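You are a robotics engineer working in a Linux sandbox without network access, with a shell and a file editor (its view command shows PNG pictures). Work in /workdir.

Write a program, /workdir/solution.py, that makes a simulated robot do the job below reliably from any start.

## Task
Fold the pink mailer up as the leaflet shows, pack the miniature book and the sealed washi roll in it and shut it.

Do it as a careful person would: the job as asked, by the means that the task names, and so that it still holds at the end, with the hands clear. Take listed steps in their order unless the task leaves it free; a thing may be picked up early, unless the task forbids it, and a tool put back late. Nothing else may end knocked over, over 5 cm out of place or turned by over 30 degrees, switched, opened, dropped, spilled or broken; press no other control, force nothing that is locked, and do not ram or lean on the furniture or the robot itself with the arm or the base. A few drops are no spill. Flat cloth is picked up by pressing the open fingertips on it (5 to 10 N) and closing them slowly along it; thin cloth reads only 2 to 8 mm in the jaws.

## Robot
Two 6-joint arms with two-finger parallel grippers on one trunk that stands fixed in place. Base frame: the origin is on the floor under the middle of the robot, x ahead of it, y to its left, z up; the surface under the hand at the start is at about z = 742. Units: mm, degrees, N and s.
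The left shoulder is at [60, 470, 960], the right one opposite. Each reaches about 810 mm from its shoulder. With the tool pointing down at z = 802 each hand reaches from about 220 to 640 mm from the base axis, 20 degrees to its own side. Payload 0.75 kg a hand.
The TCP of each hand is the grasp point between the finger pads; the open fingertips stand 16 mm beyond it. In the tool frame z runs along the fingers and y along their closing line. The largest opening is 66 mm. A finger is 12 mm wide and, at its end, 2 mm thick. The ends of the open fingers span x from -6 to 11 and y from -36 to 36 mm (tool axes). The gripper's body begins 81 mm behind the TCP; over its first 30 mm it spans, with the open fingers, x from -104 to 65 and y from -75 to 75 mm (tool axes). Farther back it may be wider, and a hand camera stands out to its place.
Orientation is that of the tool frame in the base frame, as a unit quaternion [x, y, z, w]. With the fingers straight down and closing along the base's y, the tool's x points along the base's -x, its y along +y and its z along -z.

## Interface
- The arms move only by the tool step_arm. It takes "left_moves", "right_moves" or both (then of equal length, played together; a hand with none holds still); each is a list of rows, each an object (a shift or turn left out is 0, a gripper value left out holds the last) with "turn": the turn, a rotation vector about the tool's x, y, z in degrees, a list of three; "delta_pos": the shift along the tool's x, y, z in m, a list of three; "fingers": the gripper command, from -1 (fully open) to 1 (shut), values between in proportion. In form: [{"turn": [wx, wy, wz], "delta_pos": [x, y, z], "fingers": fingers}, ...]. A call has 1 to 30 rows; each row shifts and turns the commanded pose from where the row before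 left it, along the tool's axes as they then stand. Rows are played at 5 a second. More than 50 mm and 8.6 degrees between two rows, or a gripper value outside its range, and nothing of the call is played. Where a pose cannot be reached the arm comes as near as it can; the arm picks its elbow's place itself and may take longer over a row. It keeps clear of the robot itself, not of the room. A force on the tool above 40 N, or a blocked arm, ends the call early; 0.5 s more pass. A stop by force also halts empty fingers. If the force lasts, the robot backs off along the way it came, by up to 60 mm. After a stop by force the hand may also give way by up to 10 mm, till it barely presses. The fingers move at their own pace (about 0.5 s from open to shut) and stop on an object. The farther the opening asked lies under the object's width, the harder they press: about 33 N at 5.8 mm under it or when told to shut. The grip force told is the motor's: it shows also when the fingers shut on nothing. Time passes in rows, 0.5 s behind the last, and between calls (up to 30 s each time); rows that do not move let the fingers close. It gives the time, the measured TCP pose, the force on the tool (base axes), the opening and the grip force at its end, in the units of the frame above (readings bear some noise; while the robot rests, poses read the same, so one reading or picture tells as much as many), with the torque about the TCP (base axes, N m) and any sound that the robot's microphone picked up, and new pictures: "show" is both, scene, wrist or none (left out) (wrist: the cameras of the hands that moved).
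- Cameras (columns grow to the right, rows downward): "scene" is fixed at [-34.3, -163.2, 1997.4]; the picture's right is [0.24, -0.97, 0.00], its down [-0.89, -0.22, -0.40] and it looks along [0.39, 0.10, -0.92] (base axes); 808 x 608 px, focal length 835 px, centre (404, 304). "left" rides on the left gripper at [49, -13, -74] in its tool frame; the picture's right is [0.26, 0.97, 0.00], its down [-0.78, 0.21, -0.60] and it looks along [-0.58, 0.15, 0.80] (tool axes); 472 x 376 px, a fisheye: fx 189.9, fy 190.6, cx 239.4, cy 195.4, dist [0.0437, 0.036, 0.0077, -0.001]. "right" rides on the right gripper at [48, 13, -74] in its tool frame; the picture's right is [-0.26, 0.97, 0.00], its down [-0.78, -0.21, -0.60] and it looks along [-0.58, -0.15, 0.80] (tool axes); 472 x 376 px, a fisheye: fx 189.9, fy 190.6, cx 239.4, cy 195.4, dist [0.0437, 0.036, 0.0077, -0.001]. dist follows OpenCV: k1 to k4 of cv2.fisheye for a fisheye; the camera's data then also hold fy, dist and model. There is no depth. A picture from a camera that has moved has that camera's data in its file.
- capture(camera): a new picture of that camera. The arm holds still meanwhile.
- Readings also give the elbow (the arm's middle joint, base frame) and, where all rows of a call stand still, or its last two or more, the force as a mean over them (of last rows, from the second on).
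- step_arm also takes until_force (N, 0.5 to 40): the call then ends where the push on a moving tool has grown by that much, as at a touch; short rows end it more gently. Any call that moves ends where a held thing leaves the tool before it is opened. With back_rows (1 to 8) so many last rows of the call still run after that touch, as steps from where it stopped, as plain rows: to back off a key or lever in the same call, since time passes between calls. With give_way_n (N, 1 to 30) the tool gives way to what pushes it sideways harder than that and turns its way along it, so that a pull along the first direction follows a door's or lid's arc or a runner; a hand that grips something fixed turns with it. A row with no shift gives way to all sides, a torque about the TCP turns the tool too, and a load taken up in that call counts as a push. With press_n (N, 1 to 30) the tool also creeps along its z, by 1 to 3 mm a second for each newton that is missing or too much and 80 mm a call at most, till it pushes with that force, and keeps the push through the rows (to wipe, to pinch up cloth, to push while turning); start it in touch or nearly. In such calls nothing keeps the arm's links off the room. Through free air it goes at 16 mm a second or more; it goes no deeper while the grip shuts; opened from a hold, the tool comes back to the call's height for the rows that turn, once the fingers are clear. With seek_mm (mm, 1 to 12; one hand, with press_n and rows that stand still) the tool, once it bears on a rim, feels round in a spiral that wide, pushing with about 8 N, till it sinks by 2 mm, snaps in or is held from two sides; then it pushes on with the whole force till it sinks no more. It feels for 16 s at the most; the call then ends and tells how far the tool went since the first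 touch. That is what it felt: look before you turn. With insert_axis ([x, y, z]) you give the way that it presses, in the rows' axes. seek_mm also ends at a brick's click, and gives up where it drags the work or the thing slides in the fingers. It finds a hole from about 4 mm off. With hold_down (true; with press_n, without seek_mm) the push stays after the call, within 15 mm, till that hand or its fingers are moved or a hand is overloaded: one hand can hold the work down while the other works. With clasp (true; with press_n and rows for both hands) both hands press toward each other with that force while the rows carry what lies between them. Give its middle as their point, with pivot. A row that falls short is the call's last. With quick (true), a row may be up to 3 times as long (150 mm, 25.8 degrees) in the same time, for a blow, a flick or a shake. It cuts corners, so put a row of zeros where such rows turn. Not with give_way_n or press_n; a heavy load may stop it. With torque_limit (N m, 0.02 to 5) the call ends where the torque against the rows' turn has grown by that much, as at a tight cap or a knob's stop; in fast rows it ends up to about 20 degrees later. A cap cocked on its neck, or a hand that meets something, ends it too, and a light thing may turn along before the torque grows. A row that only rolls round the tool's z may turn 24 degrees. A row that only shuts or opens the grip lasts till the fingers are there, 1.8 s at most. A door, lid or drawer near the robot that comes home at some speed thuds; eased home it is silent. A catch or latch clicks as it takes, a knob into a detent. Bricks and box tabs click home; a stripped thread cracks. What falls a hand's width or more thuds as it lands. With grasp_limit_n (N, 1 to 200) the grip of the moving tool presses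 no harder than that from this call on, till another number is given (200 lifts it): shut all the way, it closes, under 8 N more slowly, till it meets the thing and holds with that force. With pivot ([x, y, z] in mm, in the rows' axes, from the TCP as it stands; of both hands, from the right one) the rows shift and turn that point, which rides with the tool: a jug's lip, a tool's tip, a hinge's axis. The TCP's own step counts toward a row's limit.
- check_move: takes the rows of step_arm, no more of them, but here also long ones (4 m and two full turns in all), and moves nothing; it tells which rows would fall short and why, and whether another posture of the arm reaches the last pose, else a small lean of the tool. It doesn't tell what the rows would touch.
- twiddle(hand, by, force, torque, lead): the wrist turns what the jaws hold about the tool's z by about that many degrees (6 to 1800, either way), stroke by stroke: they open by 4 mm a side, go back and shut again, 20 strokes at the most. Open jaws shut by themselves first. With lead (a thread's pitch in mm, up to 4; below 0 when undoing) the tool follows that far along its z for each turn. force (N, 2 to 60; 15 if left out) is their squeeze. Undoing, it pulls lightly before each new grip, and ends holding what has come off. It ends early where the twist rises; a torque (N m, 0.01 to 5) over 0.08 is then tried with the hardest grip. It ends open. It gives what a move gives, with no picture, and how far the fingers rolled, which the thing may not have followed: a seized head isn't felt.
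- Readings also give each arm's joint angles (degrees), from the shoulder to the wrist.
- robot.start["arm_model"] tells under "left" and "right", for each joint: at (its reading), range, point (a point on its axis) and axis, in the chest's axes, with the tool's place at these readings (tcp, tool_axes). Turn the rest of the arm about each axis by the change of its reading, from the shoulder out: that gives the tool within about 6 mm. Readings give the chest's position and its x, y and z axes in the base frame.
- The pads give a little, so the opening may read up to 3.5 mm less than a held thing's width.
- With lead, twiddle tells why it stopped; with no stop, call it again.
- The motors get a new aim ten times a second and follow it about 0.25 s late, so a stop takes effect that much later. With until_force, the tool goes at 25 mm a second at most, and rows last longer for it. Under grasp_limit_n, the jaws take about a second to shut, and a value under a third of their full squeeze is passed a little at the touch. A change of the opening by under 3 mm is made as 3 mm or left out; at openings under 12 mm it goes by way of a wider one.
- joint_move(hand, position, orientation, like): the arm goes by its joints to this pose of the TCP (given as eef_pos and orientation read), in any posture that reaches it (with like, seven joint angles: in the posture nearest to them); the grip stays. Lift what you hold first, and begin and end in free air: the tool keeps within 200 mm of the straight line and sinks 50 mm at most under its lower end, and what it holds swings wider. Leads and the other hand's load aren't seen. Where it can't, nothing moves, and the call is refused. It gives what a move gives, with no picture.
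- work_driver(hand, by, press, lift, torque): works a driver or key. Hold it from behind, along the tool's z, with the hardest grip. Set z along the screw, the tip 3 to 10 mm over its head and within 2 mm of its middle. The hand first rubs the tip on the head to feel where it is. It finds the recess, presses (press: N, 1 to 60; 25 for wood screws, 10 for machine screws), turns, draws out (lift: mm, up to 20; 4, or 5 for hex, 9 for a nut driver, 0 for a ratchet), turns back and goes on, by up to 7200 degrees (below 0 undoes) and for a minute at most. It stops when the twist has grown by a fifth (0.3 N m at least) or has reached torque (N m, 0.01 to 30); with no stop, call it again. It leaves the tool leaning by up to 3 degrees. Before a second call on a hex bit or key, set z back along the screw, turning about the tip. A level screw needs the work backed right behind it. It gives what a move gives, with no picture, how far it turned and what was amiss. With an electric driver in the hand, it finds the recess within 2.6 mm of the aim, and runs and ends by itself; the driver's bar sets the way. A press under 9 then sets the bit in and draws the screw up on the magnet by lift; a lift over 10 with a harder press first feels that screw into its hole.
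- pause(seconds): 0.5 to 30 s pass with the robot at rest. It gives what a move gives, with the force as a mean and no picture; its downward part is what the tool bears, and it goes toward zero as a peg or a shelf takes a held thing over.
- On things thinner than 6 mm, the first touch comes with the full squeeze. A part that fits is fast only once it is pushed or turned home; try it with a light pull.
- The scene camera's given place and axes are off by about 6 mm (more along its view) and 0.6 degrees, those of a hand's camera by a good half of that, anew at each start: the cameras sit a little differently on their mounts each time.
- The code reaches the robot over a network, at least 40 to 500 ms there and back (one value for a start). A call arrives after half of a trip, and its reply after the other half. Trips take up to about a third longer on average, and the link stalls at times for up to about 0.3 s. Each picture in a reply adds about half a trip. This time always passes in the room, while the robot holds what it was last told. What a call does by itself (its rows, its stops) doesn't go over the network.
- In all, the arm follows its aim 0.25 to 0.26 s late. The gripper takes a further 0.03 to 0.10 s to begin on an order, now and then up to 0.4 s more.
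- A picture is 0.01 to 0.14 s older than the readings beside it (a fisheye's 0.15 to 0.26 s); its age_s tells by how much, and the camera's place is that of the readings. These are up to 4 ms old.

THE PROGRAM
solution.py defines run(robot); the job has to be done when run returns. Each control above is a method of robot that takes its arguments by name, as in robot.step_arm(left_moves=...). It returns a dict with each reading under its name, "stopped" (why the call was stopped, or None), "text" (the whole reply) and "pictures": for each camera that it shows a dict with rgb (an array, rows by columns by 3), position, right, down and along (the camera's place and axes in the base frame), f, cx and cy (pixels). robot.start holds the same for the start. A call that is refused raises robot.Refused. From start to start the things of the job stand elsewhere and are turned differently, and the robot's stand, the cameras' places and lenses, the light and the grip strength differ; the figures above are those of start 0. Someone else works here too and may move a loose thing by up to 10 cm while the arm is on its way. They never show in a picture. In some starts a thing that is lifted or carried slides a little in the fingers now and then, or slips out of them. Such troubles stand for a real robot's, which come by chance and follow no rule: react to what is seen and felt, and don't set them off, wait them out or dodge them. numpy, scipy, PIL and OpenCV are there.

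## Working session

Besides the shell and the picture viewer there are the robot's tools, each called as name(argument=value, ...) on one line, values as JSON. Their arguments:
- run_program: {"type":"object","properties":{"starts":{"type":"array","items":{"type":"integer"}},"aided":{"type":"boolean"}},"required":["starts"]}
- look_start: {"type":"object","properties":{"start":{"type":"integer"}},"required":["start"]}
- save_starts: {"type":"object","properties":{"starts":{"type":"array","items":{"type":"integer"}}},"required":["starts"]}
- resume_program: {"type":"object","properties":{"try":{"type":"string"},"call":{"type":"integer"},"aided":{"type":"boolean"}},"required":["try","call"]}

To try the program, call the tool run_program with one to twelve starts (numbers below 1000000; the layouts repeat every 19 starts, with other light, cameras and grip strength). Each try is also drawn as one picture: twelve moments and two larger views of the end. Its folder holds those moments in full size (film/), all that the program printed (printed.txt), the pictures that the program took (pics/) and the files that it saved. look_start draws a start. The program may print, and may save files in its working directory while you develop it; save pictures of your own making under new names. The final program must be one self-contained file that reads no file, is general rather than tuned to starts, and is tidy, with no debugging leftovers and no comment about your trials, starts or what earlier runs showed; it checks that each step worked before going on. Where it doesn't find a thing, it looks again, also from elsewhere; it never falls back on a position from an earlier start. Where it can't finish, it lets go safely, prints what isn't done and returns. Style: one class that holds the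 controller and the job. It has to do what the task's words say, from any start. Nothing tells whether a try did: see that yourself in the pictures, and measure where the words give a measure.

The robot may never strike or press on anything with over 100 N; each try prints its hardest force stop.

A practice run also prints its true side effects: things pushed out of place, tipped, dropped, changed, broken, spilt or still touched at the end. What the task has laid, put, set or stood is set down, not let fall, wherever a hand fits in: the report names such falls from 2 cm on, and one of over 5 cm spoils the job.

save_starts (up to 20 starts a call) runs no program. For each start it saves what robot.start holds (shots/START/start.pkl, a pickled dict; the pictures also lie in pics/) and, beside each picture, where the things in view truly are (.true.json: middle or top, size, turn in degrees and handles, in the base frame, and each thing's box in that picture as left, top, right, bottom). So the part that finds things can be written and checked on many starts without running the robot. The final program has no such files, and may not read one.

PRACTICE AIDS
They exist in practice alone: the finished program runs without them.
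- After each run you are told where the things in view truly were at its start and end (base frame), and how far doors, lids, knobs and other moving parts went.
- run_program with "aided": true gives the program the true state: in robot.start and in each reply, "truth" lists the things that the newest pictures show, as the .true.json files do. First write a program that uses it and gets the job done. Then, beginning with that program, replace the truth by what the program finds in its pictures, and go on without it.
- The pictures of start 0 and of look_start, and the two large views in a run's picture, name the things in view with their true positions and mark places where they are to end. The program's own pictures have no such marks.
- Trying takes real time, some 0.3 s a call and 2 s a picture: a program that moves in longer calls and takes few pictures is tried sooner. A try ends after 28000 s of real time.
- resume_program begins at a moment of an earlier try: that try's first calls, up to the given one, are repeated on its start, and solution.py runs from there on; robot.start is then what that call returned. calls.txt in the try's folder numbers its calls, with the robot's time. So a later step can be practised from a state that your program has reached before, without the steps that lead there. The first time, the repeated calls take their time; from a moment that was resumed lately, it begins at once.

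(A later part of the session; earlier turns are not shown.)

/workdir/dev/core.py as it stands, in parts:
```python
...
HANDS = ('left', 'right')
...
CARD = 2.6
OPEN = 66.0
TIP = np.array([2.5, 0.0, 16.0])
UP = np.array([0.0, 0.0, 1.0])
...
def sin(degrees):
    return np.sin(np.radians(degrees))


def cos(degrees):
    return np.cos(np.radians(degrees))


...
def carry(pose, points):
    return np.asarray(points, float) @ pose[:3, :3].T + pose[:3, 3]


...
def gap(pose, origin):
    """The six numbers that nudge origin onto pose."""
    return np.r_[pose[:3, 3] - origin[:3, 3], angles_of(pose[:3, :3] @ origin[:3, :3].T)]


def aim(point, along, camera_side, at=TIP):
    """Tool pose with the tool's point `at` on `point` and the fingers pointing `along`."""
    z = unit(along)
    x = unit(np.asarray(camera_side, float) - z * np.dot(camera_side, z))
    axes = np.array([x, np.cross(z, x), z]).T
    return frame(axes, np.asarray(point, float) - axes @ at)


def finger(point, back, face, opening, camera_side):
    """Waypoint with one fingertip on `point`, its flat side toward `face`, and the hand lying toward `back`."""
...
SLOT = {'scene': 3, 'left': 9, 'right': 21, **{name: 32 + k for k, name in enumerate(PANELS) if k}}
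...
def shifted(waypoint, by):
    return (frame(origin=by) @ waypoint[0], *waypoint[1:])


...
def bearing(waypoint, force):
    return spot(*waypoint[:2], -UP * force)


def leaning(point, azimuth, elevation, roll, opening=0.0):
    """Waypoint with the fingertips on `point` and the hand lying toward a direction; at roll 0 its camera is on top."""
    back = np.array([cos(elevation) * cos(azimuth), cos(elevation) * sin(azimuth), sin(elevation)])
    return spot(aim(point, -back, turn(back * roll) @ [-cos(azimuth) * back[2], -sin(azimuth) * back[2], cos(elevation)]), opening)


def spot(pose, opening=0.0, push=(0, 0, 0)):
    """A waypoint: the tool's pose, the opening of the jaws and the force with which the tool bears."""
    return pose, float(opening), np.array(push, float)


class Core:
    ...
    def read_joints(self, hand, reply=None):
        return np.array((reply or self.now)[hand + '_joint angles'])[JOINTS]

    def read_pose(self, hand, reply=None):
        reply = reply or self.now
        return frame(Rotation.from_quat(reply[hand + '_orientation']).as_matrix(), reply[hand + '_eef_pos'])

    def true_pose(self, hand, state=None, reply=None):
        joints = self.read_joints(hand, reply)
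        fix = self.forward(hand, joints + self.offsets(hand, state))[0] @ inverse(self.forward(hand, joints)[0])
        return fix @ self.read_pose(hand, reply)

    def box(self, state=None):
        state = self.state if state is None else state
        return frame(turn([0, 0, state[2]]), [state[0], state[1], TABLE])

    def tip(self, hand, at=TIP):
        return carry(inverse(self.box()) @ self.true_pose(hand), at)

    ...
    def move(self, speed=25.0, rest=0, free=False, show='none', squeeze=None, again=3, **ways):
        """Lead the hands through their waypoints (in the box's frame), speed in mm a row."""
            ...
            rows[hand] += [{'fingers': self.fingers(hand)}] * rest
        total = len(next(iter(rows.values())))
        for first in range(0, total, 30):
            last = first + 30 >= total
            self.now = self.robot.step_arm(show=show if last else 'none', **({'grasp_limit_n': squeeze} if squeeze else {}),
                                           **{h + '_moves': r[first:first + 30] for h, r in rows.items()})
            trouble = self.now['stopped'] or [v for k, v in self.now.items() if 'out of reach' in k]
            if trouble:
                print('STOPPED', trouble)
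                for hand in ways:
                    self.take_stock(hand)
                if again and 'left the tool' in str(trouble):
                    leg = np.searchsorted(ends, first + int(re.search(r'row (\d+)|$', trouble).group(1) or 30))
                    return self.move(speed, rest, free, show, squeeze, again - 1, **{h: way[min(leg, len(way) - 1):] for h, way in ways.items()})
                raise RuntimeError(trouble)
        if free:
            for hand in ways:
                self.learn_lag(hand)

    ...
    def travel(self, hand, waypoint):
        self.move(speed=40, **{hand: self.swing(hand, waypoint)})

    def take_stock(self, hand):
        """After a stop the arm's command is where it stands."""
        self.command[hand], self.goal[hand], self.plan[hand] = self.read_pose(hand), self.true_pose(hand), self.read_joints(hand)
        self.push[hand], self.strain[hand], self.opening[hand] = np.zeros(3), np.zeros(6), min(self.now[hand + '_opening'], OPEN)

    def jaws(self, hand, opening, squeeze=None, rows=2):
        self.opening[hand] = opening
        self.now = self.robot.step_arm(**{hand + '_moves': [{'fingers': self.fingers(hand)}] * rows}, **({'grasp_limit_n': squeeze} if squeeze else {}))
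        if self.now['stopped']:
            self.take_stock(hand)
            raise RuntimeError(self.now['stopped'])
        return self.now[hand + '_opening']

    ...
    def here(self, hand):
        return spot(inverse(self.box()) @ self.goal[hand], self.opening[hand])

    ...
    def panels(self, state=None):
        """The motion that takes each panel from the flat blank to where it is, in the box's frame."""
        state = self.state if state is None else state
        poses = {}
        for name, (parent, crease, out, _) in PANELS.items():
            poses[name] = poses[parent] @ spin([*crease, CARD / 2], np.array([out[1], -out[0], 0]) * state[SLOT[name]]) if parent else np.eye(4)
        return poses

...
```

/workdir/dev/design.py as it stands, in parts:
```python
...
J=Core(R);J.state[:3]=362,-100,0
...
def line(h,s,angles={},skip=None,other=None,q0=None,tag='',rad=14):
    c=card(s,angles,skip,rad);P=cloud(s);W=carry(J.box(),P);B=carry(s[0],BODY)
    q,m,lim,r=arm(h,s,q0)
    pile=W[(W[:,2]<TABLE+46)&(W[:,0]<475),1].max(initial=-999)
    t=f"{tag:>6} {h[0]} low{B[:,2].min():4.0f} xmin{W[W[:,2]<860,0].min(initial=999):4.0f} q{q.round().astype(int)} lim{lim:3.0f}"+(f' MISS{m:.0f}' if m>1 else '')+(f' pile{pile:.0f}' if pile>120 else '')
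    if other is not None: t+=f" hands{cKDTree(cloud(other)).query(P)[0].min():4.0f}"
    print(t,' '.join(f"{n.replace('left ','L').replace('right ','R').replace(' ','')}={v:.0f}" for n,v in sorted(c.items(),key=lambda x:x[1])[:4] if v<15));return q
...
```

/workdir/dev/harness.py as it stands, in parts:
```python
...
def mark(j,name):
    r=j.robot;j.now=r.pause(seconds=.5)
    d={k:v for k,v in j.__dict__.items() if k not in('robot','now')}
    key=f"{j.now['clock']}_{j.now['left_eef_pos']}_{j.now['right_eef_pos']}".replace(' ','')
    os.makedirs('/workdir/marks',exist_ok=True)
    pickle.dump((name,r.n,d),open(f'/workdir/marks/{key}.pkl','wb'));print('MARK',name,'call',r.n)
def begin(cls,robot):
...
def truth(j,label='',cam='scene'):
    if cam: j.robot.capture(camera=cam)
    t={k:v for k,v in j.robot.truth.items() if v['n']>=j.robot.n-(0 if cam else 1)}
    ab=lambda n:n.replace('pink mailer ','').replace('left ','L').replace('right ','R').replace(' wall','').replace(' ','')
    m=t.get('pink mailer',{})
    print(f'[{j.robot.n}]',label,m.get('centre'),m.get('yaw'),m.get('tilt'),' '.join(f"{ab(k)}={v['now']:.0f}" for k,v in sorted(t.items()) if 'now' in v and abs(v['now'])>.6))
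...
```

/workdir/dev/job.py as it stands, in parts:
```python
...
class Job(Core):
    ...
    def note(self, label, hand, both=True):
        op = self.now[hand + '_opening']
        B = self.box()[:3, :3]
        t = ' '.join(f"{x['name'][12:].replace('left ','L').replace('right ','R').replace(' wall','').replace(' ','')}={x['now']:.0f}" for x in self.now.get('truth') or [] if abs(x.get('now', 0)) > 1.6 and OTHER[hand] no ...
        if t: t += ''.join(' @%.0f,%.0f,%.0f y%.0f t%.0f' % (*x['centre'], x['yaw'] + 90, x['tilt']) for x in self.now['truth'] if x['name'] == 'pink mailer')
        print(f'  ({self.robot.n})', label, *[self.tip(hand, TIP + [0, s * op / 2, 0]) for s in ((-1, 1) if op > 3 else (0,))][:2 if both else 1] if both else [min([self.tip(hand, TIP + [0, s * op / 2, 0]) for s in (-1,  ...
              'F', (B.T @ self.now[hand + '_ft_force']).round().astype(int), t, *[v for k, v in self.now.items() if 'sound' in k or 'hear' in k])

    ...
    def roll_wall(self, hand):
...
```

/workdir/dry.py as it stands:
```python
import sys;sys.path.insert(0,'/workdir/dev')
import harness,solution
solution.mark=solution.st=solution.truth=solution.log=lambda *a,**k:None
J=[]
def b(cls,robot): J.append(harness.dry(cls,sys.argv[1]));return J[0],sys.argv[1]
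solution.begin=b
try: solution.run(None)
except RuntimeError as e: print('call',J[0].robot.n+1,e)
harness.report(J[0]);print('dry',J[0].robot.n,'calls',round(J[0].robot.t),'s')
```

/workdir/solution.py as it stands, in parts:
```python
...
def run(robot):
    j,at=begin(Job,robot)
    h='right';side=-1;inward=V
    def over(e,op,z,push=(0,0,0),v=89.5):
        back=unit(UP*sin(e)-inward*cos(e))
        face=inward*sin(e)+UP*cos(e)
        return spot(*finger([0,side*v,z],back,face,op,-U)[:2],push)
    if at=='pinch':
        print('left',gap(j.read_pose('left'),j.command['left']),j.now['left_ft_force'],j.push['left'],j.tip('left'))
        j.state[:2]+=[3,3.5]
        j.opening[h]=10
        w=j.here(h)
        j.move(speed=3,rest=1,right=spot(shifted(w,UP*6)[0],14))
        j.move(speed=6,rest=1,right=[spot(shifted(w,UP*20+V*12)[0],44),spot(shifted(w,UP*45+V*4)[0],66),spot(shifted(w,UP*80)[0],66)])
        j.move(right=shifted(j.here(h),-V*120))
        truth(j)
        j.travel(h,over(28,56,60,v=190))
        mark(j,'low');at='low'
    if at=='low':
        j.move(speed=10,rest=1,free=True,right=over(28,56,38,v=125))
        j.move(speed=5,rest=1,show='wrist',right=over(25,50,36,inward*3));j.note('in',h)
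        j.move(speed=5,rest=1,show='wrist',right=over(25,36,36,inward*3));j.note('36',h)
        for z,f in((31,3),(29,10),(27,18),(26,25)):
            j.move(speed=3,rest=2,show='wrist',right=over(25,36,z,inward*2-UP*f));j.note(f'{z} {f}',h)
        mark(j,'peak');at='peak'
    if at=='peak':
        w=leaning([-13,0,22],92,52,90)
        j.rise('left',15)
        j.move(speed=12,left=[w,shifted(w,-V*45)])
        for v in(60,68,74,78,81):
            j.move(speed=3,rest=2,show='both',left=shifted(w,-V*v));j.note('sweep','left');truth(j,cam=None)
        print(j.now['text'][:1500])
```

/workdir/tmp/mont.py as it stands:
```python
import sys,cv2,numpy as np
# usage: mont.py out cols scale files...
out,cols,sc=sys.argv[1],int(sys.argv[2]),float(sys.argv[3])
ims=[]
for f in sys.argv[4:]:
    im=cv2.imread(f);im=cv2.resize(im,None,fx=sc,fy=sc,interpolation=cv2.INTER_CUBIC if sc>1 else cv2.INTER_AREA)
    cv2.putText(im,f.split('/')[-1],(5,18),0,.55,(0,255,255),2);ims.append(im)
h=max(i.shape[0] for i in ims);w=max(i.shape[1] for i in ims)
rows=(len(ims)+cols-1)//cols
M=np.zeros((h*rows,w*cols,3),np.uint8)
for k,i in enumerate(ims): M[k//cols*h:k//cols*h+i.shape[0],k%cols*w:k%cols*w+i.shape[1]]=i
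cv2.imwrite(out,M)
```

```bash
cd /workdir && cat > tmp/d17.py <<'E'
import sys;sys.path.insert(0,'/workdir/dev')
from design import *
U,V=np.eye(3)[:2]
A={'front':86,'back':86,'ear':90,'outer':90,'top':90,'inner':90}
J.state[:3]=362,-60,0
inward=V
for un in(0,20):
  e=25;near=finger([un,-89.5,29],UP*sin(e)-inward*cos(e),inward*sin(e)+UP*cos(e),36,-U)
  for uf,z in((-2,22),(-2,10),(-15,12)):
    for az,el,r in((90,52,90),(90,46,90),(83,46,90),(90,46,180),(90,55,180)):
      line('left',leaning([uf,-78,z],az,el,r),A,[uf,-78,z],near,tag=f'{un} {uf} {z} {az} {el} {r}',rad=35)
E
python3 tmp/d17.py
```

```text
0 -2 22 90 52 90 l low  44 xmin 250 q[  58   60   55   33   36 -144] lim 10 hands   3 lid=1 Rinner=6 Rtop=8 Rfrontear=10
0 -2 22 90 46 90 l low  32 xmin 250 q[  57   58   62   48   30 -159] lim 12 hands   7 lid=0 back=8 Rinner=10 Rtop=12
0 -2 22 83 46 90 l low  32 xmin 257 q[  55   60   57   49   38 -165] lim 10 hands   6 lid=-1 Rinner=8 back=8 Rtop=10
0 -2 22 90 46 180 l low  44 xmin 285 q[ 57  58  61  47  31 -68] lim 12 hands   7 lid=-1 back=1 front=6 Rinner=10
0 -2 22 90 55 180 l low  60 xmin 285 q[ 58  61  50  27  41 -48] lim  9 hands   1 lid=-1 Rinner=5 Rtop=7 Rfrontear=9
0 -2 10 90 52 90 l low  32 xmin 250 q[  58   61   55   34   35 -145] lim  9 hands   4 lid=-0 back=4 Rinner=6 Rtop=10
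0 -2 10 90 46 90 l low  20 xmin 250 q[  57   59   61   50   30 -161] lim 11 hands  10 back=-1 lid=-0 front=7 Rinner=10
0 -2 10 83 46 90 l low  20 xmin 257 q[  55   62   56   50   37 -166] lim  8 hands   9 lid=-1 back=-0 front=6 Rinner=8
0 -2 10 90 46 180 l low  32 xmin 285 q[ 57  60  60  49  30 -70] lim 10 hands  11 lid=-1 back=-1 front=1 Rinner=10
0 -2 10 90 55 180 l low  48 xmin 285 q[ 58  63  50  28  40 -49] lim  7 hands   3 lid=-1 back=1 Rinner=5 front=6
0 -15 12 90 52 90 l low  34 xmin 236 q[  59   59   58   35   34 -145] lim 11 hands   5 front=2 Rinner=6 Rtop=10 Rfrontear=10
0 -15 12 90 46 90 l low  22 xmin 236 q[  58   58   64   51   28 -162] lim 12 hands   9 front=2 Rinner=10 back=12 lid=12
0 -15 12 83 46 90 l low  22 xmin 244 q[  57   60   60   51   35 -167] lim  8 hands   8 lid=3 back=3 Rinner=8 front=8
0 -15 12 90 46 180 l low  34 xmin 272 q[ 58  58  63  50  29 -71] lim 12 hands  11 lid=-1 back=1 front=2 Rinner=10
0 -15 12 90 55 180 l low  50 xmin 272 q[ 59  61  53  28  38 -49] lim  9 hands   3 lid=-1 back=3 Rinner=5 front=8
20 -2 22 90 52 90 l low  44 xmin 250 q[  58   60   55   33   36 -144] lim 10 hands   3 lid=1 Rinner=6 Rtop=8 Rfrontear=10
20 -2 22 90 46 90 l low  32 xmin 250 q[  57   58   62   48   30 -159] lim 12 hands   7 lid=0 back=8 Rinner=10 Rtop=12
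20 -2 22 83 46 90 l low  32 xmin 257 q[  55   60   57   49   38 -165] lim 10 hands   4 lid=-1 Rinner=8 back=8 Rtop=10
20 -2 22 90 46 180 l low  44 xmin 285 q[ 57  58  61  47  31 -68] lim 12 hands   8 lid=-1 back=1 front=6 Rinner=10
20 -2 22 90 55 180 l low  60 xmin 285 q[ 58  61  50  27  41 -48] lim  9 hands   2 lid=-1 Rinner=5 Rtop=7 Rfrontear=9
20 -2 10 90 52 90 l low  32 xmin 250 q[  58   61   55   34   35 -145] lim  9 hands   4 lid=-0 back=4 Rinner=6 Rtop=10
20 -2 10 90 46 90 l low  20 xmin 250 q[  57   59   61   50   30 -161] lim 11 hands  10 back=-1 lid=-0 front=7 Rinner=10
20 -2 10 83 46 90 l low  20 xmin 257 q[  55   62   56   50   37 -166] lim  8 hands   7 lid=-1 back=-0 front=6 Rinner=8
20 -2 10 90 46 180 l low  32 xmin 285 q[ 57  60  60  49  30 -70] lim 10 hands  11 lid=-1 back=-1 front=1 Rinner=10
20 -2 10 90 55 180 l low  48 xmin 285 q[ 58  63  50  28  40 -49] lim  7 hands   3 lid=-1 back=1 Rinner=5 front=6
20 -15 12 90 52 90 l low  34 xmin 236 q[  59   59   58   35   34 -145] lim 11 hands  12 front=2 Rinner=6 Rtop=10 Rfrontear=10
20 -15 12 90 46 90 l low  22 xmin 236 q[  58   58   64   51   28 -162] lim 12 hands  15 front=2 Rinner=10 back=12 lid=12
20 -15 12 83 46 90 l low  22 xmin 244 q[  57   60   60   51   35 -167] lim  8 hands  12 lid=3 back=3 Rinner=8 front=8
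20 -15 12 90 46 180 l low  34 xmin 272 q[ 58  58  63  50  29 -71] lim 12 hands  13 lid=-1 back=1 front=2 Rinner=10
20 -15 12 90 55 180 l low  50 xmin 272 q[ 59  61  53  28  38 -49] lim  9 hands   7 lid=-1 back=3 Rinner=5 front=8
```

```bash
cd /workdir && sed -i 's/finger(\[0,side\*v,z\]/finger([14,side*v,z]/; s/leaning(\[-13,0,22\],92,52,90)/leaning([-11,0,22],90,50,90)/; s/j.rise(.left.,15)/j.rise("left",30)/' solution.py && python3 dry.py pinch | grep -v '^  ('
```

```text
left [ 10.1 -12.4  23.6  -2.9  -1.6   0.9] [0, 0, 0] [  0.   0. -18.] [-13.   60.    3.3]

call hands lowL lowR xmin reachL reachR j5L j5R j6L j6R
258 [ 36  40  11 233  77 253  26  60   6 109]
261 [ 10  40  11 241  52 253  33  60  29 109]
262 [  8  40  11 241  49 253  33  60  30 109]
263 [  6  40  11 241  46 253  34  60  32 109]
CARD 258l:left front ear=6 259l:front=7 260l:front=7 261l:front=7 262l:front=7 263l:front=7
dry 263 calls 36 s
```

resume_program(try="runs/042_start10", call=243, aided=true)

```text
start 10: the program ran to its end; ended at 533 s after 23 calls; force stops 0; side effects: mailer right inner is still touched; picture: runs/043_start10/film.png
truly, at the start (base frame, mm): pink mailer middle [316.0, 61.0, 743.0], turned -92.0 degrees; miniature book middle [476.0, -193.0, 751.0], turned 166.0 degrees; pink mailer inside top [320.0, 61.0, 745.0], turned -92.0 degrees; sealed washi roll middle [553.0, 236.0, 750.0], turned -68.0 degrees; pink mailer left inner wall middle [322.0, 244.0, 743.0], turned to 0.0 degrees (shut 90.0, open 0.0); pink mailer left wall top middle [321.0, 212.0, 743.0], turned to 0.0 degrees (shut 90.0, open 0.0); pink mailer left back ear middle [402.0, 167.0, 743.0], turned to 0.0 degrees (shut 90.0, open 0.0); pink mailer left outer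 wall middle [320.0, 179.0, 743.0], turned to -0.0 degrees (shut 90.0, open 0.0); folded blue t-shirt middle [369.0, 420.0, 773.0], turned -89.0 degrees; pink mailer left lid wing middle [485.0, 154.0, 743.0], turned to 0.0 degrees (shut 90.0, open 0.0); pink mailer left front ear middle [238.0, 172.0, 743.0], turned to -0.0 degrees (shut 90.0, open 0.0); folded blue t-shirt middle [379.0, 424.0, 752.0], turned -91.0 degrees; pink mailer right wall top middle [311.0, -90.0, 743.0], turned to 0.0 degrees (shut 90.0, open 0.0); pink mailer right inner wall middle [310.0, -122.0, 743.0], turned to 0.0 degrees (shut 90.0, open 0.0); pink mailer right outer wall middle [312.0, -57.0, 743.0], turned to -0.0 degrees (shut 90.0, open 0.0); pink mailer right back ear middle [395.0, -50.0, 743.0], turned to 0.0 degrees (shut 90.0, open 0.0)
truly, at the end (base frame, mm): pink mailer middle [362.0, -13.0, 743.0], turned -91.0 degrees; miniature book middle [274.0, -433.0, 749.0], turned -180.0 degrees; sealed washi roll middle [553.0, 236.0, 750.0], turned -68.0 degrees; pink mailer right wall top middle [359.0, -155.0, 773.0], turned to 31.9 degrees (shut 90.0, open 0.0); pink mailer right inner wall middle [360.0, -131.0, 789.0], turned to 95.4 degrees (shut 90.0, open 0.0); pink mailer right outer wall middle [360.0, -127.0, 757.0], turned to 27.0 degrees (shut 90.0, open 0.0); pink mailer right back ear middle [393.0, -101.0, 774.0], turned to 83.9 degrees (shut 90.0, open 0.0); pink mailer right lid wing middle [424.0, -112.0, 855.0], turned to 1.3 degrees (shut 90.0, open 0.0); pink mailer right front ear middle [327.0, -98.0, 774.0], turned to 87.6 degrees (shut 90.0, open 0.0); pink mailer lid middle [427.0, -14.0, 854.0], turned to -0.1 degrees (shut 90.0, open 0.0);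 pink mailer back wall middle [419.0, -14.0, 773.0], turned to 84.4 degrees (shut 90.0, open 0.0); pink mailer front wall middle [305.0, -12.0, 773.0], turned to 85.2 degrees (shut 90.0, open 0.0); pink mailer tuck flap middle [434.0, -14.0, 932.0], turned to 0.0 degrees (shut 90.0, open 0.0); pink mailer left lid wing middle [428.0, 85.0, 855.0], turned to 0.3 degrees (shut 90.0, open 0.0); pink mailer left back ear middle [428.0, 94.0, 771.0], turned to -18.9 degrees (shut 90.0, open 0.0); pink mailer left outer wall middle [364.0, 105.0, 744.0], turned to 0.4 degrees (shut 90.0, open 0.0)
truly, parts that move: pink mailer left inner wall turns from 90 (shut) to 0 (open) degrees: 0 at the start, 0 to 11.9 on the way, 11.9 at the end; pink mailer left wall top turns from 90 (shut) to 0 (open) degrees: 0 at the start, -0.2 to 0 on the way, -0.2 at the end; pink mailer left back ear turns from 90 (shut) to 0 (open) degrees: 0 at the start, -18.9 to 0 on the way, -18.9 at the end; pink mailer left outer wall turns from 90 (shut) to 0 (open) degrees: -0 at the start, -0 to 2.1 on the way, 0.4 at the end; pink mailer left lid wing turns from 90 (shut) to 0 (open) degrees: 0 at the start, 0 to 0.3 on the way, 0.3 at the end; pink mailer left front ear turns from 90 (shut) to 0 (open) degrees: -0 at the start, -13.7 to -0 on the way, -13.7 at the end; pink mailer right wall top turns from 90 (shut) to 0 (open) degrees: 0 at the start, 0 to 57.5 on the way, 31.9 at the end; pink mailer right inner wall turns from 90 (shut) to 0 (open) degrees: 0 at the start, 0 to 134.5 on the way, 95.4 at the end
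 [ 0 -1  2] Rwalltop=28 Rinner=84 Router=48 front=85 Rbackear=88 Rfrontear=88 back=85 @362,-25,743 y1 t0
  (256) 27 18 [  7.7 -89.7  16.8] [  8.  -73.7  49.6] op 36.5 F [0 0 2] Rwalltop=32 Rinner=93 front=85 Router=35 Rbackear=84 back=85 Rfrontear=88 @361,-17,743 y0 t0
  (257) 26 25 [  5.7 -91.9  11.4] [  5.9 -75.4  43.9] op 36.5 F [ 2  0 11] Rwalltop=32 Rinner=95 front=85 Router=27 Rbackear=84 back=84 Rfrontear=88 @362,-13,743 y-1 t0
MARK peak call 258
  (262) sweep [  2.2 -72.7  65.6] op 0.0 F [-4  7  2] back=84 front=85 Lbackear=-19 @362,-13,743 y-1 t0
[262]  [362.0, -13.0, 743.0] -91.0 0 back=84 front=85 Lbackear=-19 Rbackear=84 Rfrontear=88 Rinner=95 Rlidwing=1 Router=27 Rwalltop=32
  (263) sweep [  2.8 -81.6  66.4] op 0.0 F [-3  5  2] back=84 front=85 Lbackear=-19 @362,-13,743 y-1 t0
[263]  [362.0, -13.0, 743.0] -91.0 0 back=84 front=85 Lbackear=-19 Rbackear=84 Rfrontear=88 Rinner=95 Rlidwing=1 Router=27 Rwalltop=32
  (264) sweep [  2.3 -88.2  67.9] op 0.0 F [-4  8  1] back=84 front=85 Lbackear=-19 @362,-13,743 y-1 t0
[264]  [362.0, -13.0, 743.0] -91.0 0 back=84 front=85 Lbackear=-19 Rbackear=84 Rfrontear=88 Rinner=95 Rlidwing=1 Router=27 Rwalltop=32
  (265) sweep [  2.8 -92.7  67.6] op 0.0 F [-5  8  1] back=84 front=85 Lbackear=-19 @362,-13,743 y-1 t0
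[265]  [362.0, -13.0, 743.0] -91.0 0 back=84 front=85 Lbackear=-19 Rbackear=84 Rfrontear=88 Rinner=95 Rlidwing=1 Router=27 Rwalltop=32
  (266) sweep [  2.3 -95.8  69.2] op 0.0 F [-5  8  2] back=84 front=85 Lbackear=-19 @362,-13,743 y-1 t0
[266]  [362.0, -13.0, 743.0] -91.0 0 back=84 front=85 Lbackear=-19 Rbackear=84 Rfrontear=88 Rinner=95 Rlidwing=1 Router=27 Rwalltop=32
clock: 533.0
left_eef_pos: [359.1, -150.6, 813.6]
left_orientation: [0.936, -0.035, 0.036, 0.348]
left_ft_force: [-4.9, 7.9, 1.5]
left_mean force: [-5.05, 8.3, 1.47]
left_torque: [-0.1, -0.04, 0.07]
left_opening: 0.0
left_grip_force: 13.0
left_joint angles: [59.3, 58.6, 0.0, 51.1, 29.9, 36.4, -143.8]
left_elbow: [205.8, 222.8, 1065.2]
right_eef_pos: [373.7, -173.0, 765.1]
right_orientation: [-0.048, 0.868, 0.494, 0.018]
right_ft_force: [2.9, 2.1, 8.5]
right_mean force: [2.17, 1.55, 8.06]
right_torque: [-0.55, -0.15, 0.15]
right_opening: 36.5
right_grip_force: 0.2
right_joint angles: [21.6, 40.5, 0.0, 119.8, 97.7, 54.5, -72.4]
right_elbow: [283.1, -382.0, 1149.9]
left joints allow a turn about the tool's z of: [30.0, -320.0]
chest position: [-0.2, 0.2, 959.9]
chest axes: [[1.0, 0.0, 0.0001], [0.0, 1.0, -0.0001], [-0.0001, 0.0001, 1.0]]
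```

```bash
cd /workdir && head -14 runs/043_start10/printed.txt; ls runs/043_start10/pics | grep png | head -20
```

```text
RESUME pinch 0.2
left [  9.8 -12.3  23.6  -3.   -1.8   0.7] [-0.4, 1.2, 0.9] [  0.   0. -18.] [-13.3  60.2   3.2]
[247]  [366.0, -58.0, 743.0] -88.0 0 back=85 front=85 Lbackear=-19 Lfrontear=-14 Linner=12 Rinner=76 Rlidwing=1 Rwalltop=27
MARK low call 250
  (252) in [ 14.4 -81.6  42.8] [ 13.7 -61.3  88.3] op 49.8 F [-4 -1  2] Rwalltop=27 Rinner=76 front=85 Router=52 Rbackear=88 Rfrontear=88 back=85 @364,-27,744 y2 t0
  (253) 36 [ 13.9 -80.4  44.8] [ 13.3 -65.5  77.9] op 36.3 F [-3 -1  3] Rwalltop=27 Rinner=76 front=85 Router=54 Rbackear=88 Rfrontear=88 back=85 @363,-26,743 y1 t0
  (254) 31 3 [ 14.6 -83.6  37. ] [ 14.1 -68.6  70. ] op 36.3 F [-2 -1  3] Rwalltop=27 Rinner=76 front=85 Router=52 Rbackear=88 Rfrontear=88 back=85 @363,-26,743 y1 t0
  (255) 29 10 [ 10.6 -86.7  27.4] [ 10.4 -71.   60.4] op 36.5 F [ 0 -1  2] Rwalltop=28 Rinner=84 Router=48 front=85 Rbackear=88 Rfrontear=88 back=85 @362,-25,743 y1 t0
  (256) 27 18 [  7.7 -89.7  16.8] [  8.  -73.7  49.6] op 36.5 F [0 0 2] Rwalltop=32 Rinner=93 front=85 Router=35 Rbackear=84 back=85 Rfrontear=88 @361,-17,743 y0 t0
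  (257) 26 25 [  5.7 -91.9  11.4] [  5.9 -75.4  43.9] op 36.5 F [ 2  0 11] Rwalltop=32 Rinner=95 front=85 Router=27 Rbackear=84 back=84 Rfrontear=88 @362,-13,743 y-1 t0
MARK peak call 258
  (262) sweep [  2.2 -72.7  65.6] op 0.0 F [-4  7  2] back=84 front=85 Lbackear=-19 @362,-13,743 y-1 t0
[262]  [362.0, -13.0, 743.0] -91.0 0 back=84 front=85 Lbackear=-19 Rbackear=84 Rfrontear=88 Rinner=95 Rlidwing=1 Router=27 Rwalltop=32
  (263) sweep [  2.8 -81.6  66.4] op 0.0 F [-3  5  2] back=84 front=85 Lbackear=-19 @362,-13,743 y-1 t0
300_scene.png
305_right.png
306_right.png
307_right.png
308_right.png
309_right.png
310_right.png
316_left.png
316_scene.png
317_left.png
317_scene.png
318_left.png
318_scene.png
319_left.png
319_scene.png
320_left.png
320_scene.png
```

View /workdir/runs/043_start10/film.png

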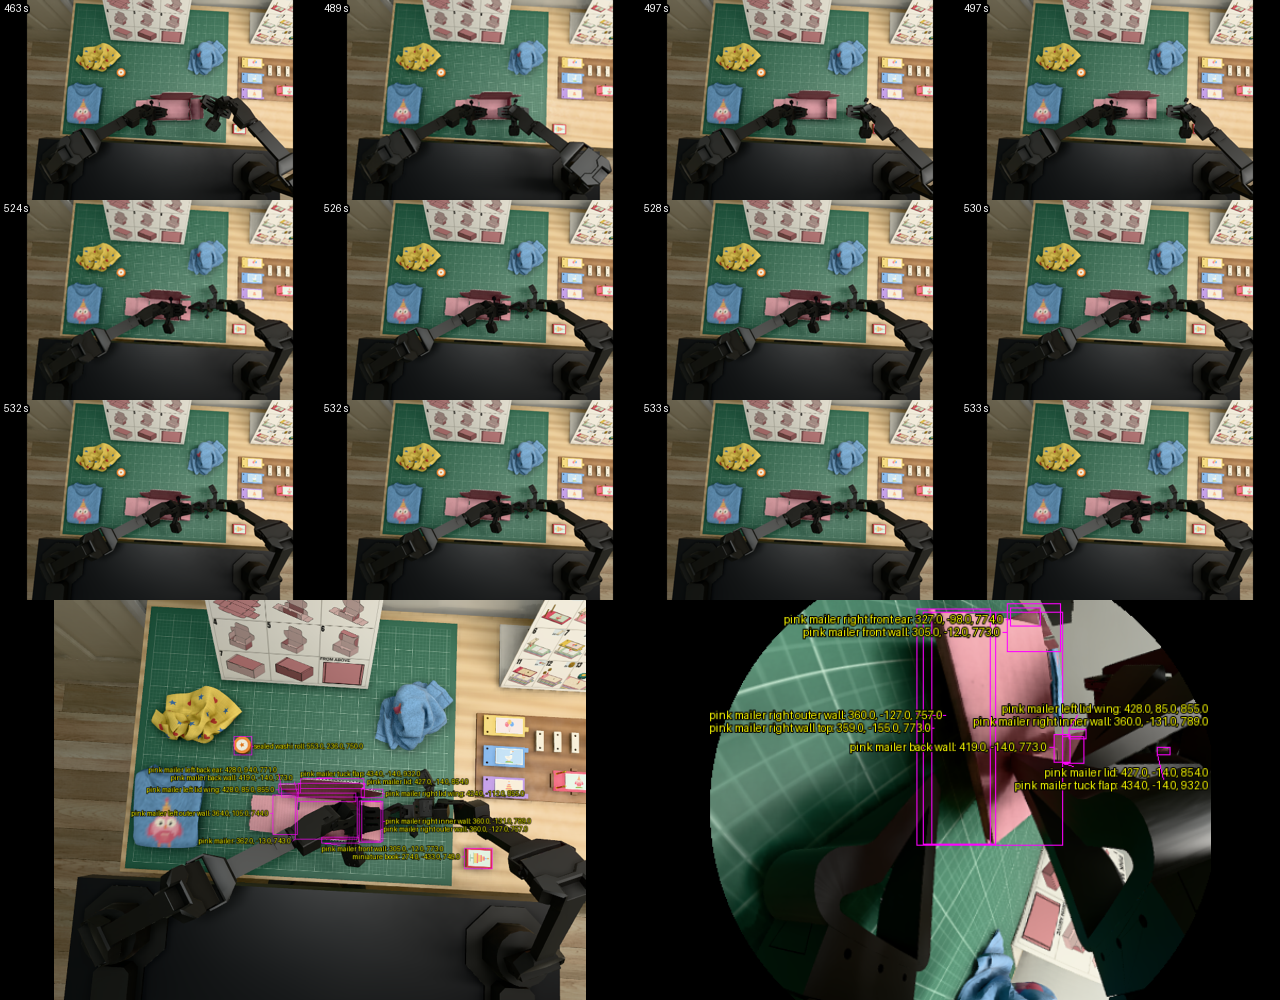

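```bash
cd /workdir
python3 - <<'E'
import re
s=open('dev/core.py').read()
old=s[s.index("                print('STOPPED', trouble)"):s.index("                if again and 'left the tool'")]
s=s.replace(old,"                print('STOPPED', trouble)\n                self.recover(ways)\n")
s=s.replace("""            self.take_stock(hand)
            raise RuntimeError(self.now['stopped'])""","""            self.recover([hand])
            raise RuntimeError(self.now['stopped'])""")
old=s[s.index("    def take_stock(self, hand):"):s.index("    def jaws(")]
s=s.replace(old,'''    def recover(self, moved):
        """After a stop both arms' commands are where they stand; a hand that was holding the box bears on it again."""
        holders = {h: spot(*self.here(h)[:2], self.box()[:3, :3].T @ self.push[h]) for h in HANDS if h not in moved and self.push[h].any()}
        for hand in HANDS:
            self.command[hand], self.goal[hand], self.plan[hand] = self.read_pose(hand), self.true_pose(hand), self.read_joints(hand)
            self.push[hand], self.strain[hand] = np.zeros(3), np.zeros(6)
            if hand in moved:
                self.opening[hand] = min(self.now[hand + '_opening'], OPEN)
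        if holders:
            self.move(speed=3, again=0, **holders)

''')
open('dev/core.py','w').write(s)
s=open('dev/job.py').read()
s=s.replace("spot(aim([-6, side * 84.5, 20], -down, U), 0))","spot(aim([-6, side * 84.5, 28], -down, U), 0))")
open('dev/job.py','w').write(s)
s=open('solution.py').read()
s=s.replace("""    if at=='pinch':
        print('left',gap(j.read_pose('left'),j.command['left']),j.now['left_ft_force'],j.push['left'],j.tip('left'))
        j.state[:2]+=[3,3.5]
""","""    if at=='risen':
        j.roll_wall(h);print('left',j.now['left_ft_force'])
""")
s=s.replace("""right=over(28,56,38,v=125))""","""right=over(35,60,28,v=135))
        j.move(speed=5,rest=1,show='wrist',right=over(28,56,33,inward*2,v=102));j.note('half',h)""")
s=s.replace("        print(j.now['text'][:1500])\n","")
s=s.replace("j.note('sweep','left');truth(j,cam=None)","j.note('sweep','left',False);truth(j,cam=None)")
open('solution.py','w').write(s)
E
python3 dry.py risen | grep -v '^  ('
```

```text
left [0, 0, 0]
call hands lowL lowR xmin reachL reachR j5L j5R j6L j6R
256 [ 36  40  11 232  76 257  26  60   7 108]
259 [ 10  40  11 238  51 257  33  60  30 108]
260 [  8  40  11 238  47 257  33  60  31 108]
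261 [  6  40  11 238  44 257  34  60  33 108]
CARD 256l:left front ear=7 257l:front=7 258l:front=7 259l:front=7 260l:front=7 261l:front=7
dry 261 calls 57 s
```

resume_program(try="runs/041_start10", call=228, aided=true)

```text
start 10: the program ran to its end; ended at 535 s after 38 calls; force stops 0; side effects: mailer right side is still touched; mailer right inner is still touched; mailer is still touched; picture: runs/044_start10/film.png
truly, at the start (base frame, mm): pink mailer middle [316.0, 61.0, 743.0], turned -92.0 degrees; miniature book middle [476.0, -193.0, 751.0], turned 166.0 degrees; pink mailer inside top [320.0, 61.0, 745.0], turned -92.0 degrees; sealed washi roll middle [553.0, 236.0, 750.0], turned -68.0 degrees; pink mailer left inner wall middle [322.0, 244.0, 743.0], turned to 0.0 degrees (shut 90.0, open 0.0); pink mailer left wall top middle [321.0, 212.0, 743.0], turned to 0.0 degrees (shut 90.0, open 0.0); pink mailer left back ear middle [402.0, 167.0, 743.0], turned to 0.0 degrees (shut 90.0, open 0.0); pink mailer left outer wall middle [320.0, 179.0, 743.0], turned to -0.0 degrees (shut 90.0, open 0.0); folded blue t-shirt middle [369.0, 420.0, 773.0], turned -89.0 degrees; pink mailer left lid wing middle [485.0, 154.0, 743.0], turned to 0.0 degrees (shut 90.0, open 0.0); pink mailer left front ear middle [238.0, 172.0, 743.0], turned to -0.0 degrees (shut 90.0, open 0.0); folded blue t-shirt middle [379.0, 424.0, 752.0], turned -91.0 degrees; pink mailer right wall top middle [311.0, -90.0, 743.0], turned to 0.0 degrees (shut 90.0, open 0.0); pink mailer right inner wall middle [310.0, -122.0, 743.0], turned to 0.0 degrees (shut 90.0, open 0.0); pink mailer right outer wall middle [312.0, -57.0, 743.0], turned to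 -0.0 degrees (shut 90.0, open 0.0); pink mailer right back ear middle [395.0, -50.0, 743.0], turned to 0.0 degrees (shut 90.0, open 0.0)
truly, at the end (base frame, mm): pink mailer middle [366.0, -75.0, 779.0], turned -87.0 degrees; miniature book middle [274.0, -433.0, 749.0], turned -180.0 degrees; pink mailer inside top [370.0, -75.0, 780.0], turned -87.0 degrees; sealed washi roll middle [553.0, 236.0, 750.0], turned -68.0 degrees; pink mailer right outer wall middle [370.0, -168.0, 770.0], turned to 88.8 degrees (shut 90.0, open 0.0); pink mailer right inner wall middle [370.0, -157.0, 779.0], turned to 99.1 degrees (shut 90.0, open 0.0); pink mailer right back ear middle [402.0, -163.0, 772.0], turned to 89.3 degrees (shut 90.0, open 0.0); pink mailer right wall top middle [371.0, -178.0, 799.0], turned to 66.6 degrees (shut 90.0, open 0.0); pink mailer right front ear middle [337.0, -166.0, 772.0], turned to 89.3 degrees (shut 90.0, open 0.0); pink mailer front wall middle [310.0, -89.0, 806.0], turned to 85.2 degrees (shut 90.0, open 0.0); pink mailer back wall middle [422.0, -84.0, 806.0], turned to 86.4 degrees (shut 90.0, open 0.0); pink mailer right lid wing middle [433.0, -207.0, 841.0], turned to 1.3 degrees (shut 90.0, open 0.0); pink mailer lid middle [429.0, -117.0, 881.0], turned to -0.0 degrees (shut 90.0, open 0.0); pink mailer left front ear middle [300.0, 10.0, 848.0], turned to -13.7 degrees (shut 90.0, open 0.0); pink mailer tuck flap middle [435.0, -148.0, 952.0], turned to 0.0 degrees (shut 90.0, open 0.0); pink mailer left outer wall middle [361.0, 33.0, 827.0], turned to -0.1 degrees (shut 90.0, open 0.0)
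truly, parts that move: pink mailer left inner wall turns from 90 (shut) to 0 (open) degrees: 0 at the start, 0 to 11.9 on the way, 11.9 at the end; pink mailer left wall top turns from 90 (shut) to 0 (open) degrees: 0 at the start, -0.2 to 0 on the way, -0.2 at the end; pink mailer left back ear turns from 90 (shut) to 0 (open) degrees: 0 at the start, -18.9 to 0 on the way, -18.9 at the end; pink mailer left outer wall turns from 90 (shut) to 0 (open) degrees: -0 at the start, -0.1 to 0.1 on the way, -0.1 at the end; pink mailer left lid wing turns from 90 (shut) to 0 (open) degrees: 0 at the start, 0 to 0.3 on the way, 0.3 at the end; pink mailer left front ear turns from 90 (shut) to 0 (open) degrees: -0 at the start, -13.7 to -0 on the way, -13.7 at the end; pink mailer right wall top turns from 90 (shut) to 0 (open) degrees: 0 at the start, 0 to 72.9 on the way, 66.6 at the end; pink mailer right inner wall turns from 90 (shut) to 0 (open) degrees: 0 at the start, 0 to 136.5 on the way, 99.1 at the end
ront=85 Lbackear=-19 Lfrontear=-14 Linner=12 Rinner=78 Rlidwing=1 Router=52 Rwalltop=24
MARK low call 249
  (251) half [ 16.1 -99.2  39.5] [ 15.7 -73.3  89.3] op 56.1 F [-4 -2  3] Rwalltop=24 Rinner=78 Router=75 Rbackear=89 Rfrontear=88 front=85 back=87 @363,-71,743 y3 t0
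  (252) in [ 17.4 -88.8  41.5] [ 17.  -68.   87.4] op 50.4 F [-3 -6  2] Rwalltop=24 Rinner=78 Rbackear=91 Router=90 Rfrontear=90 front=85 back=87 @364,-70,743 y3 t0
  (253) 36 [ 19.2 -87.9  42.8] [ 19.  -73.   75.7] op 36.1 F [-3 -5  3] Rwalltop=24 Router=90 Rbackear=93 Rinner=78 Rfrontear=92 front=85 back=87 @365,-70,743 y4 t0
  (254) 31 3 [ 17.8 -88.5  35.1] [ 17.5 -73.6  67.8] op 35.9 F [-3 -3  3] Rwalltop=24 Router=90 Rbackear=93 Rinner=78 Rfrontear=92 front=85 back=87 @365,-70,743 y4 t0
  (255) 29 10 [ 14.8 -89.8  29.4] [ 14.8 -74.2  62.7] op 36.8 F [ 1 -1  7] Rwalltop=31 Router=88 Rbackear=93 Rinner=88 Rfrontear=92 front=85 back=87 @365,-70,743 y4 t0
  (256) 27 18 [ 13.7 -91.   24.6] [ 13.7 -74.8  58.9] op 38.0 F [ 2 -1 11] Rwalltop=39 Router=84 Rbackear=89 Rinner=96 Rfrontear=89 front=85 back=86 @365,-70,743 y4 t0
  (257) 26 25 [ 13.6 -90.8  22.6] [ 13.9 -73.9  58.1] op 39.3 F [ 0 -1 20] Rwalltop=41 Router=84 Rbackear=89 Rinner=94 Rfrontear=89 front=85 back=86 @365,-70,743 y4 t0
MARK peak call 258
  (262) sweep [ -4.7 -63.   34.5] F [-3  7  2] front=85 back=86 Lfrontear=-14 @364,-70,748 y4 t3
[262]  [364.0, -70.0, 748.0] -86.0 3 back=86 front=85 Lbackear=-19 Lfrontear=-14 Rbackear=89 Rfrontear=89 Rinner=96 Rlidwing=1 Router=87 Rwalltop=50
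  (263) sweep [ -6.1 -71.4  34.5] F [-4  7  1] front=85 back=86 Lbackear=-19 @364,-70,755 y4 t8
[263]  [364.0, -70.0, 755.0] -86.0 8 back=86 front=85 Lbackear=-19 Lfrontear=-14 Rbackear=89 Rfrontear=89 Rinner=95 Rlidwing=1 Router=88 Rwalltop=60
  (264) sweep [ -5.3 -77.6  34.5] F [-4  8  2] front=85 back=86 Lbackear=-19 @364,-71,758 y4 t10
[264]  [364.0, -71.0, 758.0] -86.0 10 back=86 front=85 Lbackear=-19 Rbackear=89 Rfrontear=89 Rinner=90 Rlidwing=1 Router=89 Rwalltop=73
  (265) sweep [ -5.9 -82.7  36. ] F [-5  9  3] front=85 back=86 Lfrontear=-14 @366,-74,779 y3 t24
[265]  [366.0, -74.0, 779.0] -87.0 24 back=86 front=85 Lbackear=-19 Lfrontear=-14 Rbackear=89 Rfrontear=89 Rinner=92 Rlidwing=1 Router=88 Rwalltop=70
  (266) sweep [ -5.7 -85.3  35.3] F [-5 10  3] front=85 back=86 Lfrontear=-14 @366,-75,779 y3 t24
[266]  [366.0, -75.0, 779.0] -87.0 24 back=86 front=85 Lfrontear=-14 Rbackear=89 Rfrontear=89 Rinner=99 Rlidwing=1 Router=89 Rwalltop=67
```

```bash
cd /workdir && head -16 runs/044_start10/printed.txt | cut -c1-220; ls runs/044_start10/pics | grep png | tail -16 | tr '\n' ' '; cd runs/044_start10/pics; python3 /workdir/tmp/mont.py /workdir/tmp/a.png 3 1 $(ls *_right.png | tail -3) $(ls *_left.png | tail -5 | head -3)
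```

```text
RESUME risen 0.3
  (231) [60  6 45] [  -6.8 -117.3   75.8] op 0.0 F [-2 -3  0] Rinner=39 Router=65 Rfrontear=93 front=85 Rbackear=93 back=86 @363,-71,743 y3 t0
  (232) [76  8 50] [ -8.1 -93.1  78.5] op 0.0 F [-3 -4  0] Rinner=39 Router=83 Rfrontear=93 Rbackear=93 front=85 back=86 @363,-71,743 y3 t0
  (233) [89 10 52] [ -7.2 -76.3  76. ] op 0.0 F [-3 -6  3] Rinner=55 Rwalltop=8 Router=90 Rfrontear=93 Rbackear=93 front=85 back=86 @363,-71,743 y3 t0
  (234) [90 11 64] [ -7.3 -74.4  72.6] op 0.0 F [-3 -6  5] Rinner=66 Rwalltop=10 Router=90 Rfrontear=93 Rbackear=93 front=85 back=86 @363,-71,743 y3 t0
  (235) open [ -6.4 -45.3  72.6] [ -6.8 -99.1  72.9] op 53.8 F [-2 -5  2] 
  (236) z66 [ -5.3 -42.7  66.7] [ -5.5 -96.5  66.6] op 53.8 F [1 1 3] Rinner=81 Rwalltop=11 Router=91 Rfrontear=93 Rbackear=94 front=85 back=86 @363,-71,743 y3 t0
  (237) z52 [ -5.7 -42.8  53.3] [ -6.2 -96.6  53.1] op 53.8 F [0 0 3] Rinner=98 Rwalltop=11 Router=91 Rfrontear=93 Rbackear=94 front=85 back=86 @363,-71,743 y3 t0
  (238) z38 [ -5.5 -54.3  38.3] [ -5.8 -90.   38.6] op 35.7 F [ 1 -3  4] Rinner=123 Rwalltop=10 Router=91 Rfrontear=93 Rbackear=94 front=85 back=86 @363,-71,743 y3 t0
STOPPED stopped in row 5 (right hand): the held thing left the tool; the commanded pose is now the measured one
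  (241) z28 [ -2.9 -68.5  31.3] [ -3.  -89.5  31.3] op 21.0 F [3 0 2] Rinner=136 Router=90 Rwalltop=20 Rfrontear=90 Rbackear=90 front=85 back=86 @363,-71,743 y3 t0
  (242) pinched [ -2.6 -79.7  28.1] [ -2.6 -88.9  28.1] op 9.2 F [-2 -4  6] Rinner=125 Router=90 Rwalltop=52 Rfrontear=90 Rbackear=90 front=86 back=87 @364,-71,743 y3 t0
left [-0.2, 0.2, 16.6]
[246]  [363.0, -71.0, 743.0] -87.0 0 back=87 front=85 Lbackear=-19 Lfrontear=-14 Linner=12 Rinner=78 Rlidwing=1 Router=52 Rwalltop=24
MARK low call 249
  (251) half [ 16.1 -99.2  39.5] [ 15.7 -73.3  89.3] op 56.1 F [-4 -2  3] Rwalltop=24 Rinner=78 Router=75 Rbackear=89 Rfrontear=88 front=85 back=87 @363,-71,743 y3 t0
304_right.png 305_right.png 306_right.png 307_right.png 308_right.png 309_right.png 315_left.png 315_scene.png 316_left.png 316_scene.png 317_left.png 317_scene.png 318_left.png 318_scene.png 319_left.png 319_scene.png 
```

View /workdir/tmp/a.png

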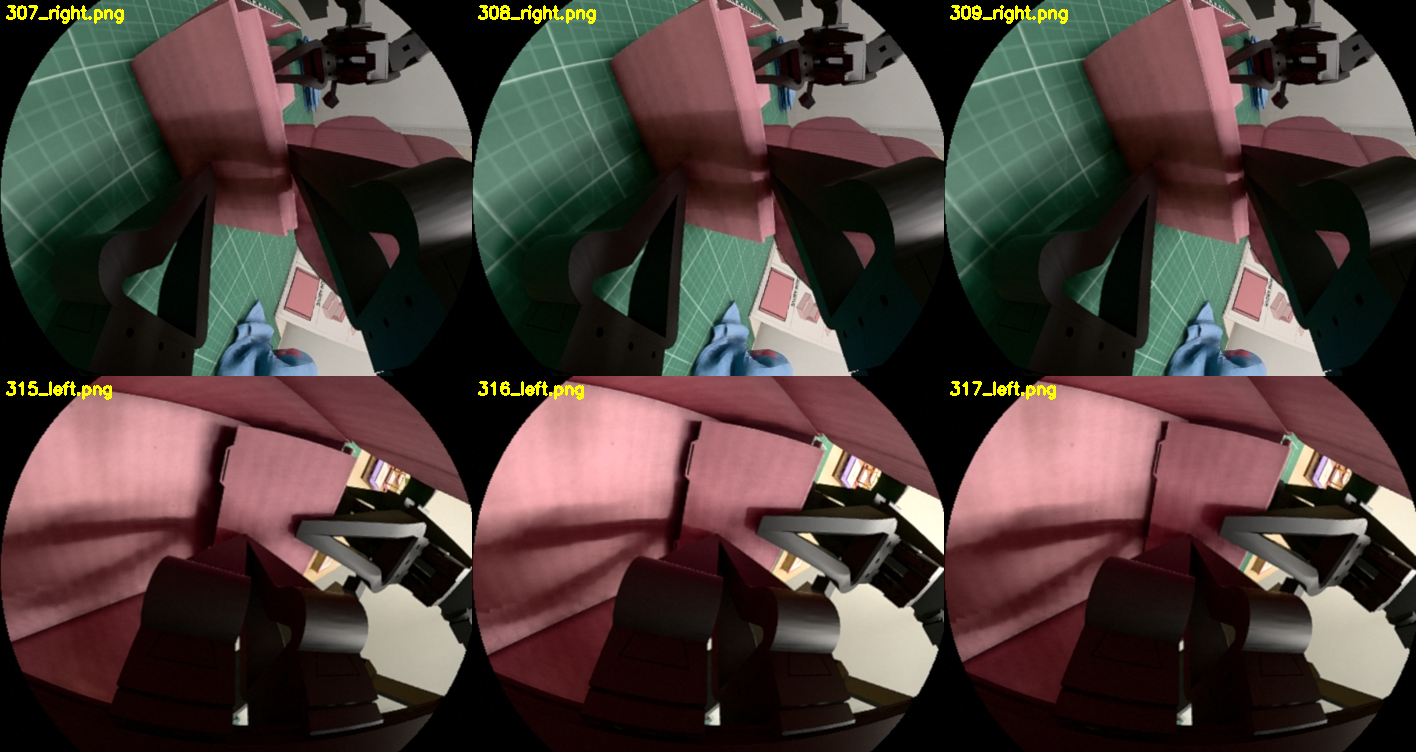

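```bash
cd /workdir
cat > solution.py <<'E'
import sys; sys.path.insert(0,'/workdir/dev')
from job import *
from harness import *
def run(robot):
    j,at=begin(Job,robot)
    h='right';side=-1;inward=V;far='left'
    parts=[SLOT[f'{h} {p}'] for p in('outer','top','inner')]
    def inner(angles,reach,off):
        state=j.state.copy();state[parts]=angles
        return carry(j.panels(state)[h+' inner'],[0,side*(154.1+reach),CARD/2-off])
    def prod(angles,H=0,D=0,off=3):
        a=(*angles[:2],min(angles[2],180-angles[0]-angles[1]))
        return spot(*leaning(inner(a,8,off),90*side,27,-90*side)[:2],inward*H-UP*D)
    if at=='risen':
        print('left',j.now['left_ft_force'],j.push['left'])
        j.move(right=shifted(j.here(h),-V*50))
        j.travel(h,shifted(prod((44,0,40),off=40),UP*30))
        for k in range(3):
            j.move(speed=8,rest=1,free=True,right=prod((44,0,40),off=26-6*k));print(gap(j.true_pose(h),j.goal[h]))
        mark(j,'low');at='low'
    if at=='low':
        hold=j.here(far)
        for a,H,D in(((60,3,40),1,0),((76,6,42),2,1),((90,10,45),4,3),((90,20,50),7,8),((90,35,50),9,13),((90,55,50),9,18),((90,75,45),7,22),((90,92,40),5,25)):
            j.move(speed=5,rest=1,show='wrist',right=prod(a,H,D),left=spot(*hold[:2],-UP*18-inward*max(0,H-D/4-3)));j.note(f'{a} {prod(a)[0][:3,:3]@TIP+prod(a)[0][:3,3]}',h)
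        mark(j,'peak');at='peak'
        j.move(speed=5,right=[prod((90,60,30),3,3),prod((75,45,35),1,1),prod((55,45,35),0,0,8)],left=bearing(hold,18))
        j.move(speed=10,show='wrist',right=shifted(j.here(h),-inward*40+UP*30));j.note('off',h)
        mark(j,'topped')
E
python3 dry.py risen | grep -v '^  ('
```

```text
left [0, 0, 0] [  0.   0. -18.]
[-0. -0.  0. -0. -0. -0.]
[-0. -0.  0.  0. -0. -0.]
[-0. -0.  0.  0. -0. -0.]
call hands lowL lowR xmin reachL reachR j5L j5R j6L j6R
CARD 
dry 243 calls 26 s
```

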